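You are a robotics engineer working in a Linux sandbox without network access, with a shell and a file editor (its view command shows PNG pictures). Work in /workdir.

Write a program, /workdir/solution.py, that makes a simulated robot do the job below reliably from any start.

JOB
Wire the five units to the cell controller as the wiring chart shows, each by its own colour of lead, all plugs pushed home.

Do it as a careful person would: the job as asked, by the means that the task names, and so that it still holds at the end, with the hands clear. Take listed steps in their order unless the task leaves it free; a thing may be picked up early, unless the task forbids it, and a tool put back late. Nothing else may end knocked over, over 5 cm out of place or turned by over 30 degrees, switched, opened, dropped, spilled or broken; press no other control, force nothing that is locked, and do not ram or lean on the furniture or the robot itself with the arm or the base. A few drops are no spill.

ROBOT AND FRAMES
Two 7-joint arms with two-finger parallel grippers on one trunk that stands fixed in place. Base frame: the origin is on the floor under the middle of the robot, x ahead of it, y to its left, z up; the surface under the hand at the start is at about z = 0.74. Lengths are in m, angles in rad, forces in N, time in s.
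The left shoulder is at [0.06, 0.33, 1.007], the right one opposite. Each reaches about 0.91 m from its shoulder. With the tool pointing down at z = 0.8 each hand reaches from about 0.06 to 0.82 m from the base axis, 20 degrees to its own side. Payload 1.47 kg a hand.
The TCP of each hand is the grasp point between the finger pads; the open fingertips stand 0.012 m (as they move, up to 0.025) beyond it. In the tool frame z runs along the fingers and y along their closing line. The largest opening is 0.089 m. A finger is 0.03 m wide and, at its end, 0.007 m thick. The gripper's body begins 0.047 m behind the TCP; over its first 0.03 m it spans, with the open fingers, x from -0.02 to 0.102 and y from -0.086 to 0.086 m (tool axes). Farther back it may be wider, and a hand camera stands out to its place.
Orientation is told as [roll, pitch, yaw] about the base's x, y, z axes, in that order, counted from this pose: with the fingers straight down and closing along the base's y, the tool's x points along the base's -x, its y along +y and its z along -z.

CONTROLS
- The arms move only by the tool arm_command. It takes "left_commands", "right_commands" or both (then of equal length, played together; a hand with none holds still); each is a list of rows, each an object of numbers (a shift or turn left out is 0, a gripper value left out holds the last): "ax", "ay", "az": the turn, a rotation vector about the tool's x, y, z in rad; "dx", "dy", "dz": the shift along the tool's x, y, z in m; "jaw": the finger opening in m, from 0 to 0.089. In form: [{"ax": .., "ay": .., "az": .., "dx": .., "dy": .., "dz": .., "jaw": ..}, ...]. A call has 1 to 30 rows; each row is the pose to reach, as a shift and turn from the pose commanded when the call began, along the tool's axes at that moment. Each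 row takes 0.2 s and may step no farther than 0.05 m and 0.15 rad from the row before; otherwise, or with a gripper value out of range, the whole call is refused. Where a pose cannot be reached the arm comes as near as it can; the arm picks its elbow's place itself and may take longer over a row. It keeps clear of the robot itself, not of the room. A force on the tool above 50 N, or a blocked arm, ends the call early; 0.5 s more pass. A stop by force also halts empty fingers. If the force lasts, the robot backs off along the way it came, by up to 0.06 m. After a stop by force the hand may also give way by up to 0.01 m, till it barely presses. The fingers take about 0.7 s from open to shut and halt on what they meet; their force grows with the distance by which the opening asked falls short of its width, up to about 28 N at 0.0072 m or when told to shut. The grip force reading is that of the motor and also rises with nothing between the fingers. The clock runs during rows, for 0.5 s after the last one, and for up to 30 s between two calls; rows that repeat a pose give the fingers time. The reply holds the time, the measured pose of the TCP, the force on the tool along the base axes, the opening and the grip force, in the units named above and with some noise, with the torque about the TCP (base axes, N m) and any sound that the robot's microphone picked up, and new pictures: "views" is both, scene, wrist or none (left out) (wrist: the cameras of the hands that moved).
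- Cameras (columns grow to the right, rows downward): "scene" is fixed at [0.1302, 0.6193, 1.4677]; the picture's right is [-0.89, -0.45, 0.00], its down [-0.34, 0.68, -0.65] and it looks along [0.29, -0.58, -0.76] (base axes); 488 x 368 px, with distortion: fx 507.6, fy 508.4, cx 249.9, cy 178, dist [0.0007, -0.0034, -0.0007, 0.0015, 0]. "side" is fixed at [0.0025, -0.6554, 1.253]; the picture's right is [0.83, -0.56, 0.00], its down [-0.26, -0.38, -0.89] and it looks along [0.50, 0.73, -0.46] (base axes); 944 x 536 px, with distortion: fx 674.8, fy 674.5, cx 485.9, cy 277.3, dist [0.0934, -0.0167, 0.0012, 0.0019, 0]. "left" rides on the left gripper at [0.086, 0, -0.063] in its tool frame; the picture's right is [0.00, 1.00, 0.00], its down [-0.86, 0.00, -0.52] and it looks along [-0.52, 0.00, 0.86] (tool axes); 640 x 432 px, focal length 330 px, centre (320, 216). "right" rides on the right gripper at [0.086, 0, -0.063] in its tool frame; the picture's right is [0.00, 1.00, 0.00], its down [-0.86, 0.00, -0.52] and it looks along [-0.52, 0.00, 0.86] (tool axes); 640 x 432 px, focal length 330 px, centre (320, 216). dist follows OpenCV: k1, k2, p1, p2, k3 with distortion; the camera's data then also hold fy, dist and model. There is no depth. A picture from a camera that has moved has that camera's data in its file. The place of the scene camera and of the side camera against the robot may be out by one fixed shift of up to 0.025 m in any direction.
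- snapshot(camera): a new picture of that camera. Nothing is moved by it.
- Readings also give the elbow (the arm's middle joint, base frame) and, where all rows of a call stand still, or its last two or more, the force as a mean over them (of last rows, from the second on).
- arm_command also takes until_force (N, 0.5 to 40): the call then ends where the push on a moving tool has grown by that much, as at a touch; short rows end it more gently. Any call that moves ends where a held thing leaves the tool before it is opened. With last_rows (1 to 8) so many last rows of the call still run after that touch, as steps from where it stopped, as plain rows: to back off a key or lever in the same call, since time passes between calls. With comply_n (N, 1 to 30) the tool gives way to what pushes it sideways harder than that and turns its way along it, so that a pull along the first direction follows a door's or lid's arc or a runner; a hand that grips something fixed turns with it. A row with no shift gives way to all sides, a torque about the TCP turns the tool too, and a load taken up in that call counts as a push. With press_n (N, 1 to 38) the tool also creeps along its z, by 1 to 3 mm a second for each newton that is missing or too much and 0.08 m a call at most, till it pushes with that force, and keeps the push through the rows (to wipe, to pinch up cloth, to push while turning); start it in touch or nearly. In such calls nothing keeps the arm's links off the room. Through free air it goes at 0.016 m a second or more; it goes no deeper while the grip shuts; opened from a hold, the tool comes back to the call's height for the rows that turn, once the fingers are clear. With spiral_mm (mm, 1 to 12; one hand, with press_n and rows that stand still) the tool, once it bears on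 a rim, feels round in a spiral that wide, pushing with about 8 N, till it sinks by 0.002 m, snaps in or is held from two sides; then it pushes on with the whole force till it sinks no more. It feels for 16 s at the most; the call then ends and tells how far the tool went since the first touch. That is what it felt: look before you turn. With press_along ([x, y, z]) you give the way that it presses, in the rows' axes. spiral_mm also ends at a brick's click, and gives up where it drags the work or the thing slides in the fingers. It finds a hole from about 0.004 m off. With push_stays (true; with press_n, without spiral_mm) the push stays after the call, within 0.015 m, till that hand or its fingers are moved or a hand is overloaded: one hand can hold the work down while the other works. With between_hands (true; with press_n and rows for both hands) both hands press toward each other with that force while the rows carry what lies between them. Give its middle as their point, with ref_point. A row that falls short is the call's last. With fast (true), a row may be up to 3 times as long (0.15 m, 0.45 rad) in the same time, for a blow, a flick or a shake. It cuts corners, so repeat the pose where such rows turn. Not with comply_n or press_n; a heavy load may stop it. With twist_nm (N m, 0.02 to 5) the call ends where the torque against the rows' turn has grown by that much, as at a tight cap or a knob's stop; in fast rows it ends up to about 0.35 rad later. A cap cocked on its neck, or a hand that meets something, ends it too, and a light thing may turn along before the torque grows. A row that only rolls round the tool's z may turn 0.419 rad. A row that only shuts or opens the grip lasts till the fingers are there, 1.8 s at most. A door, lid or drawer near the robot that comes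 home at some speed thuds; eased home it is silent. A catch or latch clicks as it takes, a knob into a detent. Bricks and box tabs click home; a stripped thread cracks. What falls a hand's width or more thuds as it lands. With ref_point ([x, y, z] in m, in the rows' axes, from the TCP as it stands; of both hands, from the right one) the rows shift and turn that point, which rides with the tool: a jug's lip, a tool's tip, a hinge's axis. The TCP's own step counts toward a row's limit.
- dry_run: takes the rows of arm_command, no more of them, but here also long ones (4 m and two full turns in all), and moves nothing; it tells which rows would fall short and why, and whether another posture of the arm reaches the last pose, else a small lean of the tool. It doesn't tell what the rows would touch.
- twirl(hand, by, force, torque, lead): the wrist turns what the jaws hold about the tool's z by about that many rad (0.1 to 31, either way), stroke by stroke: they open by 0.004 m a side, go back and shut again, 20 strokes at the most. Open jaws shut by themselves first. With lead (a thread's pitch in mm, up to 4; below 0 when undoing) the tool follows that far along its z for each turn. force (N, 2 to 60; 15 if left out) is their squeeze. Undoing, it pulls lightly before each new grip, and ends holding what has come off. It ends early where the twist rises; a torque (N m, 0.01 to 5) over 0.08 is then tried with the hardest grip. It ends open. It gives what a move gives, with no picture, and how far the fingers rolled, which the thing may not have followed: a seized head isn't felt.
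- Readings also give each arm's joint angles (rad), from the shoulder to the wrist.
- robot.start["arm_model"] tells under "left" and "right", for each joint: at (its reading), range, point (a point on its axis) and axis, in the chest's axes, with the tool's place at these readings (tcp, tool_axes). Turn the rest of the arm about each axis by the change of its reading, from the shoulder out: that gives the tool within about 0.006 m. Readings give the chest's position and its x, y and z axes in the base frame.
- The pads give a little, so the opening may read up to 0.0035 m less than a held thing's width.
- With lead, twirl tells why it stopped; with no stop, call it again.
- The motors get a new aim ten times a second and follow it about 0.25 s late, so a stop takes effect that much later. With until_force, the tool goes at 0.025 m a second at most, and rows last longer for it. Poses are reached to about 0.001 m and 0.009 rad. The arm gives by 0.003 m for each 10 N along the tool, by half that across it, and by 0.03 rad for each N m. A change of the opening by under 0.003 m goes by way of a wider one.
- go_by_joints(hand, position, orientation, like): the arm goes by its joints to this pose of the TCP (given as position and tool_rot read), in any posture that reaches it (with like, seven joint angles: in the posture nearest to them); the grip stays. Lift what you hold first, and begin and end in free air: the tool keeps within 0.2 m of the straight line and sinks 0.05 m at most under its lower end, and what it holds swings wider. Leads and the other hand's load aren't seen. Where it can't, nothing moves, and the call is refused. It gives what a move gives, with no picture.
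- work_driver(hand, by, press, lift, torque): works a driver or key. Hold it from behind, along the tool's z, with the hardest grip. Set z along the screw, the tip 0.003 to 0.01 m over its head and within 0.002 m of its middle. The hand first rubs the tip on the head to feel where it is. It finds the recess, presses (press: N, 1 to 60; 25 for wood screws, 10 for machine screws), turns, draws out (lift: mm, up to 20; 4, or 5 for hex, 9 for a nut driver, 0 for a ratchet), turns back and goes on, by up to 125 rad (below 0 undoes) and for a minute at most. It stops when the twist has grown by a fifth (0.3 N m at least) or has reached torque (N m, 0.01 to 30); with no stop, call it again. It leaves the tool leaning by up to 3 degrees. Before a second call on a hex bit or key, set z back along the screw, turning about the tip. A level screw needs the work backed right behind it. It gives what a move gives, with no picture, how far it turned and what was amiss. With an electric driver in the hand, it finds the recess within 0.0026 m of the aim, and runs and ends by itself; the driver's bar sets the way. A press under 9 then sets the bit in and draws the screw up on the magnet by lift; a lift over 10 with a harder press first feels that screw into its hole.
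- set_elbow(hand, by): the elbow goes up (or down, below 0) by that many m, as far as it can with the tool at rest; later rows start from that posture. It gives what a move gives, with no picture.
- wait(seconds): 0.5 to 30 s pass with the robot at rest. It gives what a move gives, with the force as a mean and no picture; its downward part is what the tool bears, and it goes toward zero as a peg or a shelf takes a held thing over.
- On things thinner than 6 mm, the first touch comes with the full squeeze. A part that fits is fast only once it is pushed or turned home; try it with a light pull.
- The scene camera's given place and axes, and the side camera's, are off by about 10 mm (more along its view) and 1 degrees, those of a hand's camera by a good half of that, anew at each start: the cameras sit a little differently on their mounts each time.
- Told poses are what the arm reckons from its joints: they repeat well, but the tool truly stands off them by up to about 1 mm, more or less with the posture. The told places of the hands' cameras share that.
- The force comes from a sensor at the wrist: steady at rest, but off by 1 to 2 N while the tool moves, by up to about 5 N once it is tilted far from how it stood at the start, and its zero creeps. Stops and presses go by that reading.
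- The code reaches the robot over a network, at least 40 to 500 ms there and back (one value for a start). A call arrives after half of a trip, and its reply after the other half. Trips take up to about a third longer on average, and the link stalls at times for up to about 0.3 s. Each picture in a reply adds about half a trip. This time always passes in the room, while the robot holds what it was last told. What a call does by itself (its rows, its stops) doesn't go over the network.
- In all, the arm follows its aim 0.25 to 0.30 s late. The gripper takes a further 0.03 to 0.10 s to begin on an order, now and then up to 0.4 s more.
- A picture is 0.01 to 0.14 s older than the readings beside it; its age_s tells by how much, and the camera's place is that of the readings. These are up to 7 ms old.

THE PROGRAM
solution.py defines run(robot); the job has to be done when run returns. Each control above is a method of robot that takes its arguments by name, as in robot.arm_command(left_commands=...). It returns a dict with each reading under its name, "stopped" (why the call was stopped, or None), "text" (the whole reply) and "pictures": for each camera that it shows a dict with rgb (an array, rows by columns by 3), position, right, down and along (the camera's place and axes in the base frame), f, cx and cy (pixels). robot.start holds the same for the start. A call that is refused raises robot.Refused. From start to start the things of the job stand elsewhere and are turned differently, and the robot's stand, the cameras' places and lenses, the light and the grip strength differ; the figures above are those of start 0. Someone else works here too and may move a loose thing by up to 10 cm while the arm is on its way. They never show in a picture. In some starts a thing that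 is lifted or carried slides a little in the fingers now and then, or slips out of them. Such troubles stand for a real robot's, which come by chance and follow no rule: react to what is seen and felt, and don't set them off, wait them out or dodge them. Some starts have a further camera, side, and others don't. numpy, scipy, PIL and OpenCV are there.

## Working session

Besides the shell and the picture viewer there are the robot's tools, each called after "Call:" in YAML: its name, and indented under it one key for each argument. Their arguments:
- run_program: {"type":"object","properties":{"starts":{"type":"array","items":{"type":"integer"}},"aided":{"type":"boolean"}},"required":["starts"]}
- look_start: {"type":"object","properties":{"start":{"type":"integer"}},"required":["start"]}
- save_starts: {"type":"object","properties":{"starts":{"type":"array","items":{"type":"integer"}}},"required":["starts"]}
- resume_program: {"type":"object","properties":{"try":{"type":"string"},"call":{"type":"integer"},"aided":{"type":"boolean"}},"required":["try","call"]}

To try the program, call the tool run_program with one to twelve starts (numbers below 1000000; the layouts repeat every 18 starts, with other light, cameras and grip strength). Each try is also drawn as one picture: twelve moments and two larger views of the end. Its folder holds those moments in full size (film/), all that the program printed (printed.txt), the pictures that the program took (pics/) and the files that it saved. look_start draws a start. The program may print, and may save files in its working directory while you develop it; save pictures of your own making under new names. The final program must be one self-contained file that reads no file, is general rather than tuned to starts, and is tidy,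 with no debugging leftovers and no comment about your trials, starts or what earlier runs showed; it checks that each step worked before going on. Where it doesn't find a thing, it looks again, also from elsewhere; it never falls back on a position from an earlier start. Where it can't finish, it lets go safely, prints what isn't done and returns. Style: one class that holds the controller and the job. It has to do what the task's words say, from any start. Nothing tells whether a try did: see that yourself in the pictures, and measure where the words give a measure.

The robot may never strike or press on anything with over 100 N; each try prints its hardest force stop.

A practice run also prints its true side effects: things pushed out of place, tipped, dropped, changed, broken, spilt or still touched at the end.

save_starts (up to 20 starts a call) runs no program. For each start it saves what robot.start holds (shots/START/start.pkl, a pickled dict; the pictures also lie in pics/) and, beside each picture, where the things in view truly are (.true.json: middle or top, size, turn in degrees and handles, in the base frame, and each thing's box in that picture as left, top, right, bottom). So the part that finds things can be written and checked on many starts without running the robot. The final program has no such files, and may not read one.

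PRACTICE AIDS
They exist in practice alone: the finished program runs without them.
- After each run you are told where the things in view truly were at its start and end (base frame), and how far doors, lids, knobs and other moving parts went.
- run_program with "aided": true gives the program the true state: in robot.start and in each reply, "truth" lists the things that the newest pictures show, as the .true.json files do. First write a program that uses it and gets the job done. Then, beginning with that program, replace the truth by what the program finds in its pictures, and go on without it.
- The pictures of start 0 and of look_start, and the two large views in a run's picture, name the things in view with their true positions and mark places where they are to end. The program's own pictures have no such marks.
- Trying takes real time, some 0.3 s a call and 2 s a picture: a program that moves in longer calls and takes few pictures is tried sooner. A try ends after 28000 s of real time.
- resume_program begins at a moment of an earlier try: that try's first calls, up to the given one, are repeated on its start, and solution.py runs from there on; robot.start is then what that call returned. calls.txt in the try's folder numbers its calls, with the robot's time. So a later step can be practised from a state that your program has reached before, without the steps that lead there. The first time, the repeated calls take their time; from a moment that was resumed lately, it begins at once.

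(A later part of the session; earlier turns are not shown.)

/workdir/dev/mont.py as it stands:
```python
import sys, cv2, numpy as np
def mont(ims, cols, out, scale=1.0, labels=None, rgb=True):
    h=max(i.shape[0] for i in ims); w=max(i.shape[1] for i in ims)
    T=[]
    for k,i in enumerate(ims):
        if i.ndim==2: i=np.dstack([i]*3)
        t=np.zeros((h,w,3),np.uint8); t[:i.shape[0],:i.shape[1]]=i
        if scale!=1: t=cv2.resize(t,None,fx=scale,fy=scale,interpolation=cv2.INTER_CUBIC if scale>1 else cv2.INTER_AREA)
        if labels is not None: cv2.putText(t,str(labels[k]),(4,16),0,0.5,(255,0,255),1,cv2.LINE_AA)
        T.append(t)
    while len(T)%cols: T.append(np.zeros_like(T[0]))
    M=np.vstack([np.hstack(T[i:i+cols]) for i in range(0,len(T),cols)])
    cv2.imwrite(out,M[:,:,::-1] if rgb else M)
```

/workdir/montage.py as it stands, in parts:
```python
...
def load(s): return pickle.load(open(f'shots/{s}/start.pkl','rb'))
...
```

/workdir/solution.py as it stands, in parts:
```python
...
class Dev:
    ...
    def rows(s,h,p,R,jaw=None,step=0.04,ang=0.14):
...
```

View /workdir/tmp/a.png

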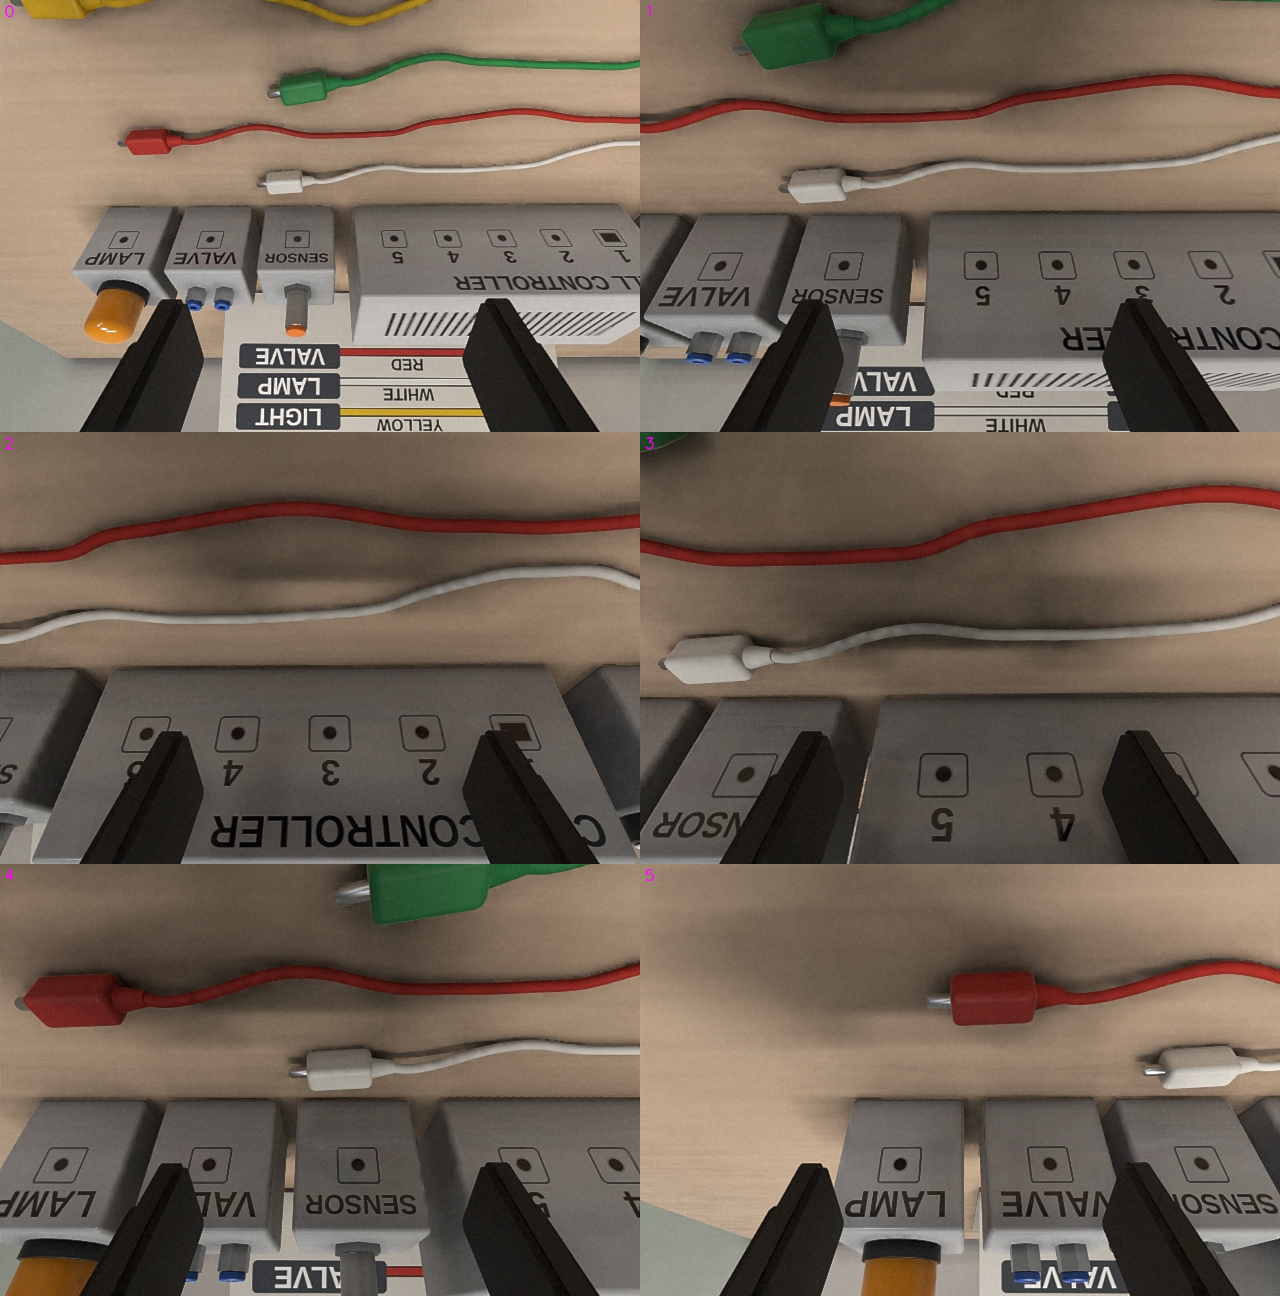

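View /workdir/tmp/b.png

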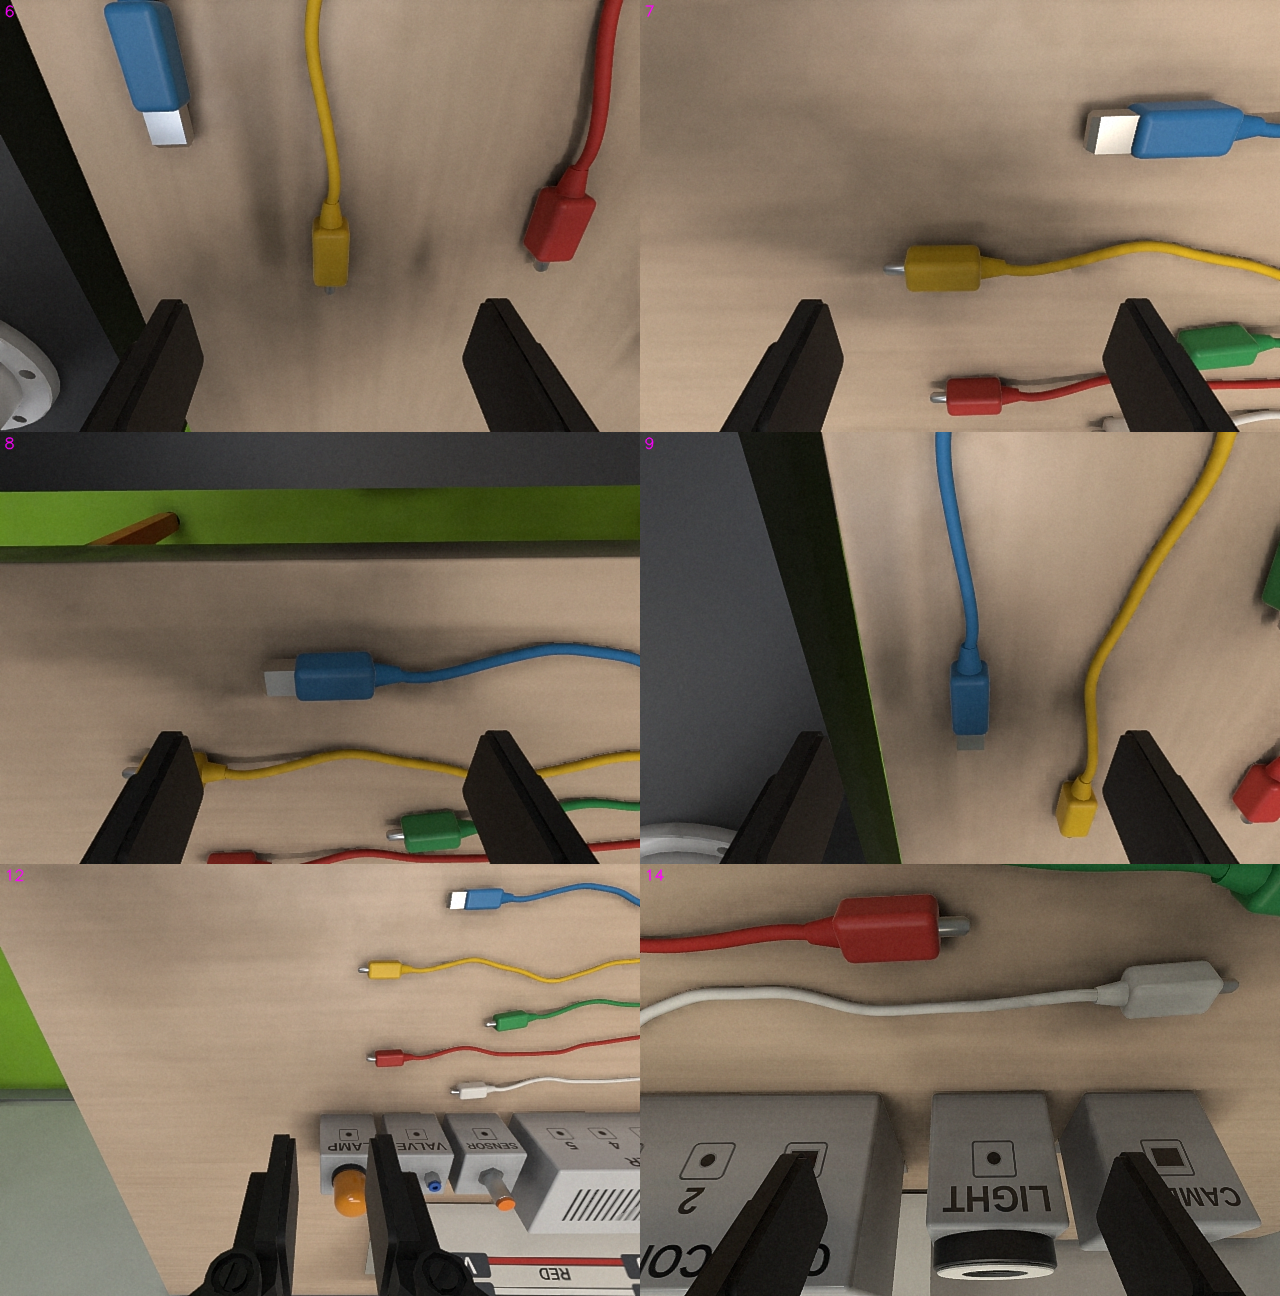

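```bash
cd /workdir; cat > dev/geo0.py <<'E'
import pickle,sys,numpy as np,cv2
from scipy.optimize import least_squares
from scipy.spatial.transform import Rotation as Rot
S=pickle.load(open('runs/003_start0/shots.pkl','rb'))
def refine(im,u,v,r=9):
    g=cv2.cvtColor(im,cv2.COLOR_RGB2GRAY).astype(float)
    for _ in range(3):
        x0,y0=int(round(u))-r,int(round(v))-r
        p=g[y0:y0+2*r+1,x0:x0+2*r+1]
        bg=np.percentile(p,80); lo=p.min()
        w=np.clip((bg-p)/(bg-lo)*2-0.5,0,1)
        n,l=cv2.connectedComponents((w>0.05).astype(np.uint8)); w=w*(l==l[r,r])
        yy,xx=np.mgrid[:2*r+1,:2*r+1]
        u,v=x0+(w*xx).sum()/w.sum(),y0+(w*yy).sum()/w.sum()
    return u,v
obs={0:{'lamp':(124,239),'valve':(210,239),'sensor':(297,239),'5':(394,238),'4':(448,238),'3':(501,237),'2':(556,237),'1':(609,237)},
1:{'valve':(80,265),'sensor':(203,265),'5':(341,265),'4':(417,265),'3':(494,264),'2':(570,264)},
2:{'5':(147,301),'4':(237,301),'3':(329,300),'2':(421,300)},
3:{'sensor':(105,342),'5':(303,342),'4':(414,341)},
4:{'lamp':(61,300),'valve':(209,300),'sensor':(358,300),'4':(616,300)},
5:{'lamp':(260,300),'valve':(410,299),'sensor':(561,299)},
12:{'lamp':(349,270),'valve':(416,270),'sensor':(484,270)}}
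O=[]
for k,d in obs.items():
    for n,(u,v) in d.items():
        uu,vv=refine(S[k]['pic']['rgb'],u,v,r=4 if k in(0,12) and n!='1' else 12); O.append((k,n,uu,vv))
names=sorted(set(o[1] for o in O if o[1]!='1'))
def cam(p,c):
    A=np.array([p['right'],p['down'],p['along']]).T
    return p['position']+A@c[:3], A@Rot.from_rotvec(c[3:6]).as_matrix()
def proj(p,c,X):
    t,A=cam(p,c); q=(X-t)@A
    f=p['f']*(1+c[6])
    return np.stack([p['cx']-.5+f*q[...,0]/q[...,2],p['cy']-.5+f*q[...,1]/q[...,2]],-1)
def res(x):
    c=x[:7]; P=x[7:].reshape(-1,3); r=[]
    for k,n,u,v in O:
        if n in names: r+=list(proj(S[k]['pic'],c,P[names.index(n)])-[u,v])
    return np.r_[r,c[:3]/0.005*0.3,c[3:6]/0.01*0.3,c[6]/0.01*0.3]
x0=np.r_[np.zeros(7),np.tile([0.47,-0.1,0.78],len(names))]
s=least_squares(res,x0)
print(np.round(s.x[:7],4)); 
for n,p in zip(names,s.x[7:].reshape(-1,3)): print(n,np.round(p,4))
print(np.round(s.fun,1))
c=s.x[:7]; P=s.x[7:].reshape(-1,3)
# rectify to face
a=P[names.index('2')]; b=P[names.index('lamp')]
e=(b-a); e[2]=0; e/=np.linalg.norm(e)
out=[]
for k in (0,2,4,5):
    ss,zz=np.meshgrid(np.arange(-0.1,0.4,0.0003),np.arange(0.87,0.73,-0.0003))
    X=a[None,None]+ss[...,None]*e; X[...,2]=zz
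    uv=proj(S[k]['pic'],c,X).astype(np.float32)
    im=cv2.remap(S[k]['pic']['rgb'],uv[...,0],uv[...,1],cv2.INTER_CUBIC)
    for z in np.arange(0.74,0.87,0.01):
        y=int((0.87-z)/0.0003); cv2.line(im,(0,y),(30,y),(255,0,0)); cv2.putText(im,f'{z:.2f}',(32,y+4),0,0.4,(255,0,0))
    for s_ in np.arange(-0.1,0.4,0.01):
        x=int((s_+.1)/0.0003); cv2.line(im,(x,0),(x,10),(255,0,0))
    out.append(im)
cv2.imwrite('tmp/a.png',np.vstack([out[0],out[1],out[3]])[:,:,::-1])
# top view of plugs
out=[]
for k,cx,cy in((7,0.284,-0.245),(8,0.228,-0.171),(5,0.377,-0.232)):
  for z in (0.7475,):
    xx,yy=np.meshgrid(np.arange(cx+0.02,cx-0.02,-0.0001),np.arange(cy-0.04,cy+0.04,0.0001),indexing='ij')
    X=np.stack([xx,yy,np.full_like(xx,z)],-1)
    uv=proj(S[k]['pic'],c,X).astype(np.float32)
    im=cv2.remap(S[k]['pic']['rgb'],uv[...,0],uv[...,1],cv2.INTER_CUBIC)
    for j in range(0,800,50): cv2.line(im,(j,0),(j,10 if j%100 else 20),(255,0,0))
    for j in range(0,400,50): cv2.line(im,(0,j),(10 if j%100 else 20,j),(255,0,0))
    out.append(im)
cv2.imwrite('tmp/b.png',np.vstack(out)[:,:,::-1])
E
python3 dev/geo0.py
```

```text
[ 0.0029 -0.0042  0.0018 -0.0099 -0.0076  0.0061 -0.0008]
2 [0.4552 0.1029 0.7785]
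3 [0.4552 0.0568 0.7785]
4 [0.455  0.0107 0.7787]
5 [ 0.4552 -0.0353  0.7785]
lamp [ 0.4545 -0.2681  0.7788]
sensor [ 0.4547 -0.1184  0.7788]
valve [ 0.4546 -0.1933  0.7788]
[-0.1  0.1 -0.2  0.1 -0.2  0.1 -0.1  0.1  0.   0.1 -0.   0.1 -0.   0.
  0.1  0.1  0.1  0.   0.1  0.   0.3  0.1  0.1 -0.   0.  -0.  -0.   0.
 -0.2  0.2 -0.  -0.  -0.  -0.   0.1  0.1  0.  -0.1  0.   0.1  0.1 -0.4
 -0.1 -0.5 -0.1 -0.5 -0.1 -0.5 -0.1  0.4  0.   0.4  0.1  0.3  0.2 -0.1
  0.  -0.1 -0.1 -0.2  0.2 -0.2  0.1 -0.3 -0.2  0.2 -0. ]Traceback (most recent call last):
  File "/workdir/dev/geo0.py", line 72, in <module>
    cv2.imwrite('tmp/b.png',np.vstack(out)[:,:,::-1])
                            ~~~~~~~~~^^^^^
    return _nx.concatenate(arrs, 0, dtype=dtype, casting=casting)
           ~~~~~~~~~~~~~~~^^^^^^^^^^^^^^^^^^^^^^^^^^^^^^^^^^^^^^^
ValueError: all the input array dimensions except for the concatenation axis must match exactly, but along dimension 1, the array at index 0 has size 800 and the array at index 1 has size 801
```

View /workdir/tmp/a.png

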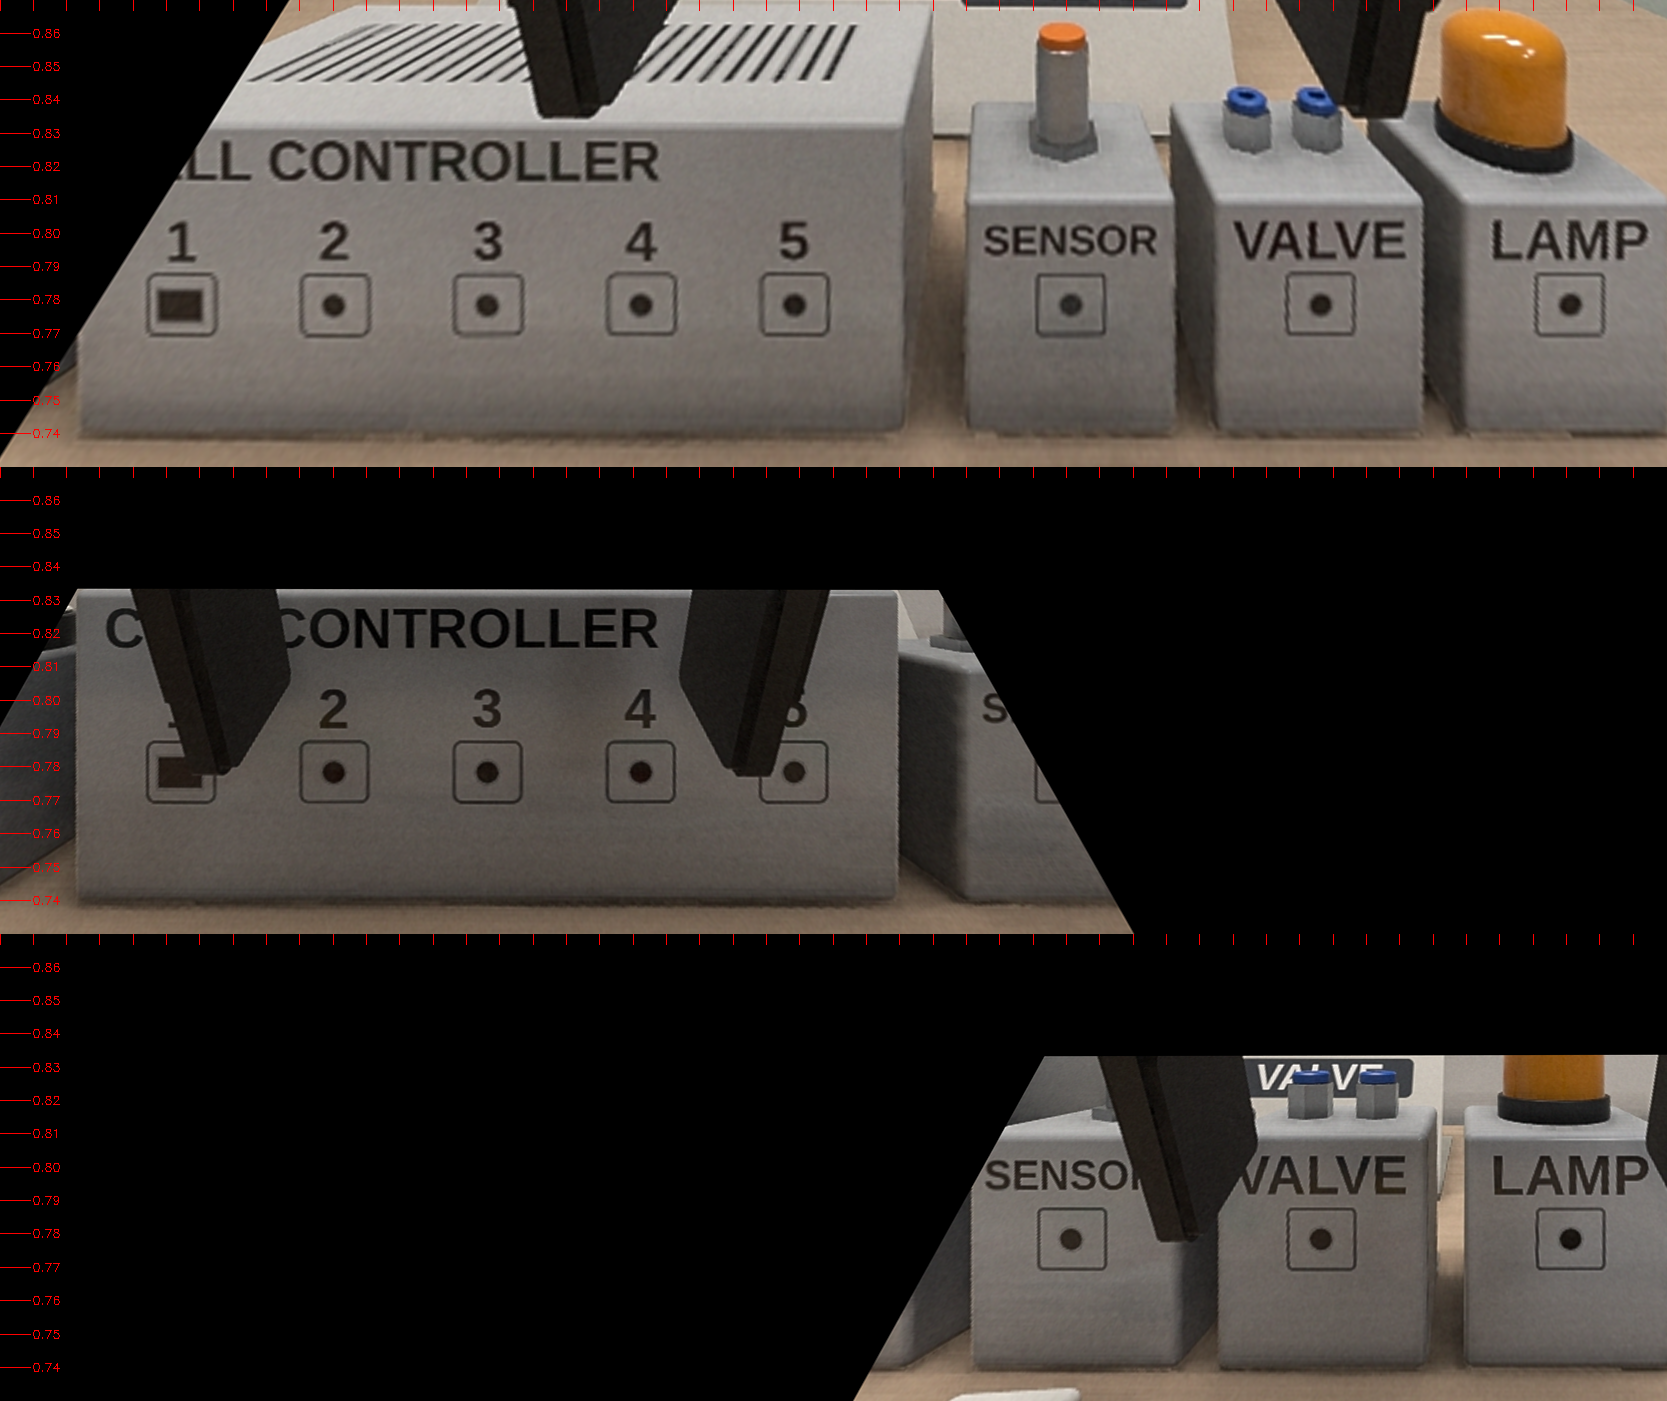

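View /workdir/tmp/b.png

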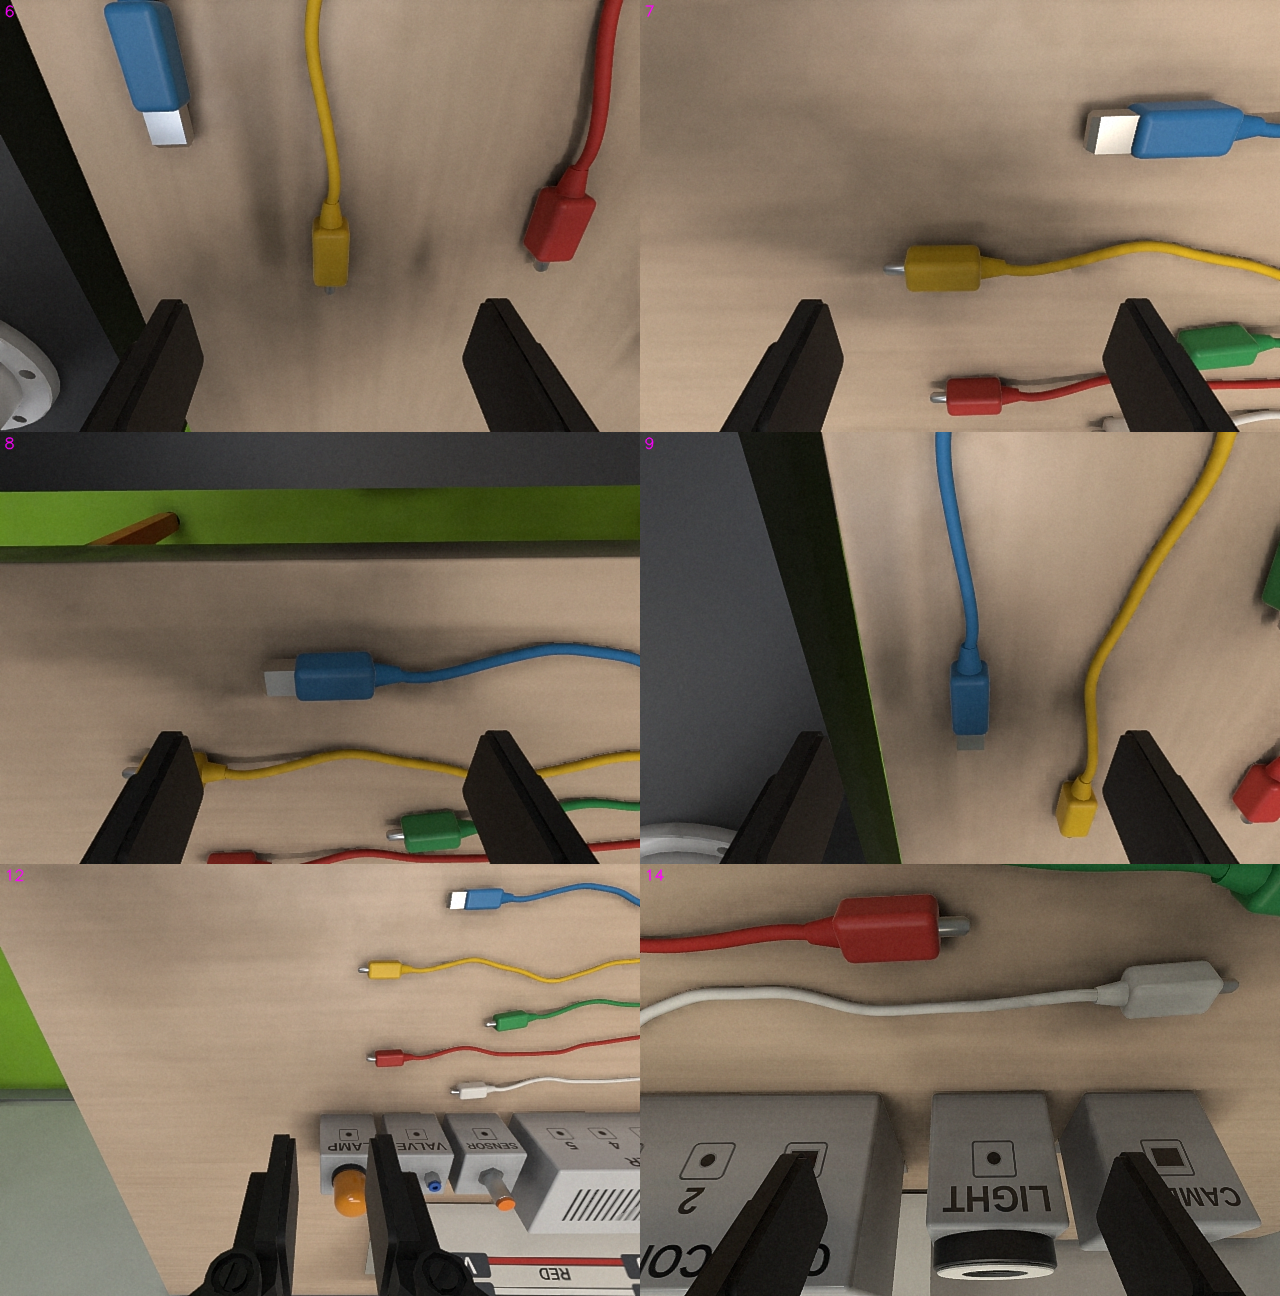

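```bash
cd /workdir; sed -i 's/np.arange(cx+0.02,cx-0.02,-0.0001),np.arange(cy-0.04,cy+0.04,0.0001)/np.linspace(cx+0.02,cx-0.02,400),np.linspace(cy-0.04,cy+0.04,800)/' dev/geo0.py; python3 dev/geo0.py >/dev/null; python3 - <<'E'
import pickle,sys,cv2
sys.path.insert(0,'dev')
from mont import *
S=pickle.load(open('runs/003_start0/shots.pkl','rb'))
print([(i,s['cam']) for i,s in enumerate(S)])
mont([S[10]['pic']['rgb'],S[16]['pic']['rgb']],1,'tmp/c.png')
E
```

```text
[(0, 'right'), (1, 'right'), (2, 'right'), (3, 'right'), (4, 'right'), (5, 'right'), (6, 'right'), (7, 'right'), (8, 'right'), (9, 'right'), (10, 'side'), (11, 'scene'), (12, 'right'), (13, 'left'), (14, 'left'), (15, 'left'), (16, 'side'), (17, 'scene')]
```

View /workdir/tmp/b.png

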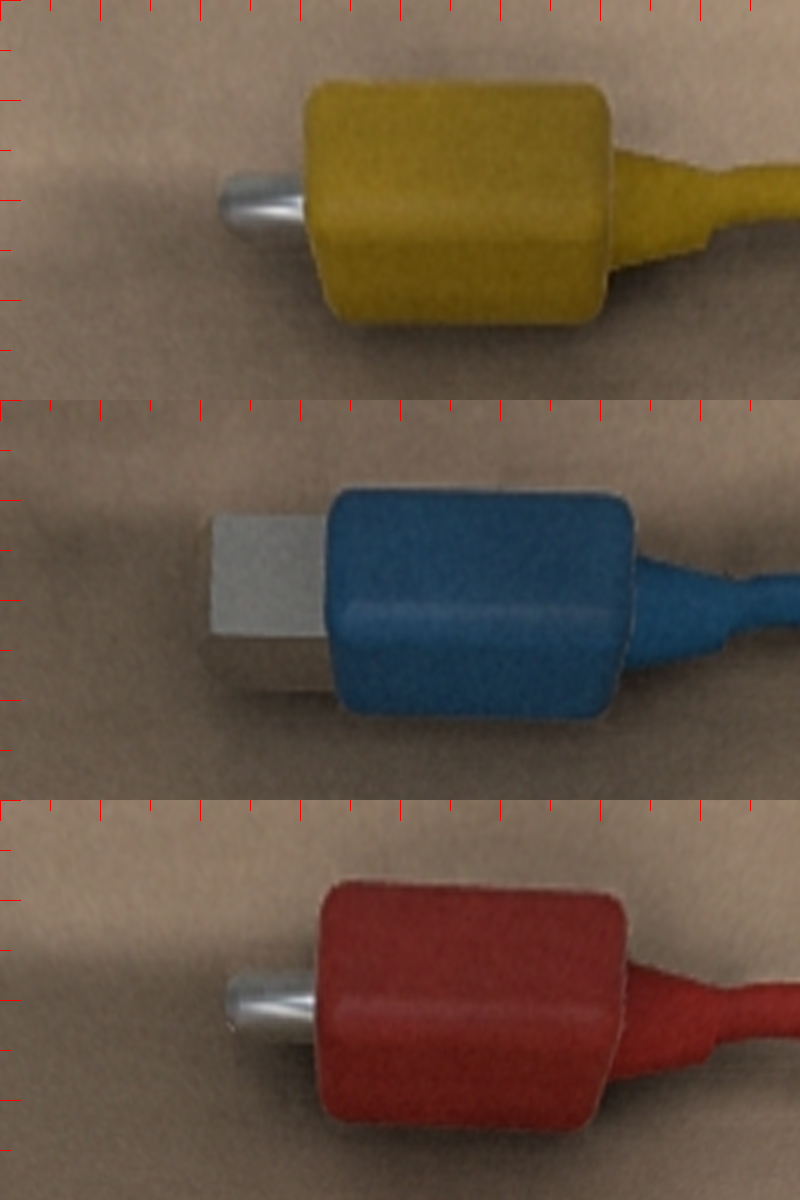

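View /workdir/tmp/c.png

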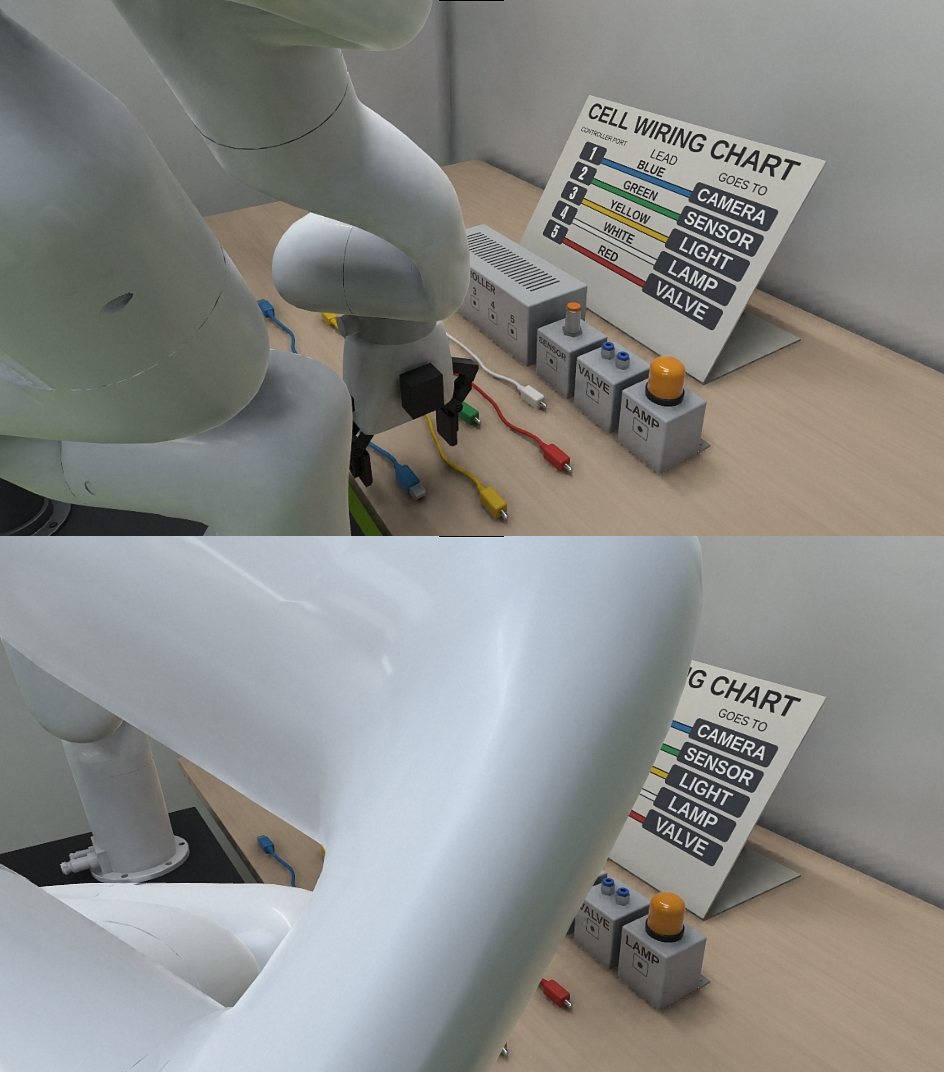

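```bash
cd /workdir; cat > dev/base.py <<'E'
import numpy as np, cv2, pickle, time
from scipy.spatial.transform import Rotation as Rot
R0 = np.diag([-1.0, 1.0, -1.0])
def rot(pose): return Rot.from_euler('xyz',pose[3:]).as_matrix() @ R0
class Dev:
    def __init__(s, robot):
        s.r=robot; s.last=robot.start; s.shots=[]; s.aim={}
        for h in('left','right'): s.aim[h]=np.r_[s.last[h+'_position'],s.last[h+'_tool_rot']]
    def pose(s,h):
        p=np.r_[s.last[h+'_position'],s.last[h+'_tool_rot']]
        p[5]+=2*np.pi*np.round((s.aim[h][5]-p[5])/(2*np.pi)); return p
    def go(s,goals,jaw=None,step=0.035,turn=0.13,hold=1,tag='',**kw):
        goals={h:np.array(g,float) for h,g in goals.items()}
        n=1
        for h,g in goals.items():
            d=g-s.aim[h]; n=max(n,int(np.ceil(np.linalg.norm(d[:3])/step)),int(np.ceil(np.abs(d[3:]).sum()/turn)))
        paths={h:[s.aim[h]+(g-s.aim[h])*min(1,i/n) for i in range(1,n+1+hold)] for h,g in goals.items()}
        for a in range(0,n+hold,22):
            cmd={}
            for h,path in paths.items():
                Ra=rot(s.aim[h]); rows=[]
                for q in path[a:a+22]:
                    v=np.r_[Ra.T@(q[:3]-s.aim[h][:3]),Rot.from_matrix(Ra.T@rot(q)).as_rotvec()]
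                    r=dict(zip(('dx','dy','dz','ax','ay','az'),map(float,v)))
                    if jaw is not None: r['jaw']=jaw
                    rows.append(r)
                cmd[h+'_commands']=rows
            k=dict(kw)
            if a+22<n+hold: k.pop('views',None)
            s.last=s.r.arm_command(**cmd,**k)
            for h,path in paths.items():
                s.aim[h]=path[a:a+22][-1]
                if s.last['stopped'] or 'press_n' in kw or 'comply_n' in kw: s.aim[h]=s.pose(h)
            if s.last['stopped']: break
        for h in goals: s.show(h,goals[h],tag)
        for c,p in s.last.get('pictures',{}).items(): s.keep(c,p,tag,s.last.get('truth'))
        return s.last
    def show(s,h,g=None,tag=''):
        l=s.last
        print(tag,'t',l['t'],h,l[h+'_position'],l[h+'_tool_rot'],'err',np.round((s.pose(h)-g)*1000,1) if g is not None else '','F',l[h+'_force'],'w',l[h+'_gripper_width'],l[h+'_gripper_force'],'J',l[h+'_joint angles'],'stop',l['stopped'])
    def keep(s,cam,pic,tag,truth):
        s.shots.append(dict(tag=tag,cam=cam,pic=pic,read={k:v for k,v in s.last.items() if k not in('pictures','truth')},truth=truth))
    def snap(s,cam,tag=''):
        r=s.r.snapshot(camera=cam); s.keep(cam,r['pictures'][cam],tag,r.get('truth'))
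        return r
    def save(s):
        pickle.dump(s.shots,open('shots.pkl','wb'))
E
cat dev/base.py > solution.py; cat >> solution.py <<'E'
def run(robot):
    d=Dev(robot)
    def both(x,y,z,pitch,yaw,tag,**k):
        d.go({'left':[x,y,z,0,pitch,yaw],'right':[x,-y,z,0,pitch,-yaw]},hold=2,views='wrist',tag=tag,**k)
    both(0.36,0.2,1.0,0.25,0,'plugs')
    both(0.40,0.13,1.05,-0.6,0,'chart')
    both(0.33,0.2,1.0,-0.2,0,'over')
    both(0.36,0.15,0.92,-0.25,0.6,'yaw+')
    both(0.36,0.15,0.92,-0.25,-0.5,'yaw-')
    both(0.38,0.15,0.88,-0.35,0,'near')
    d.save()
E
```

```text
(no output)
```

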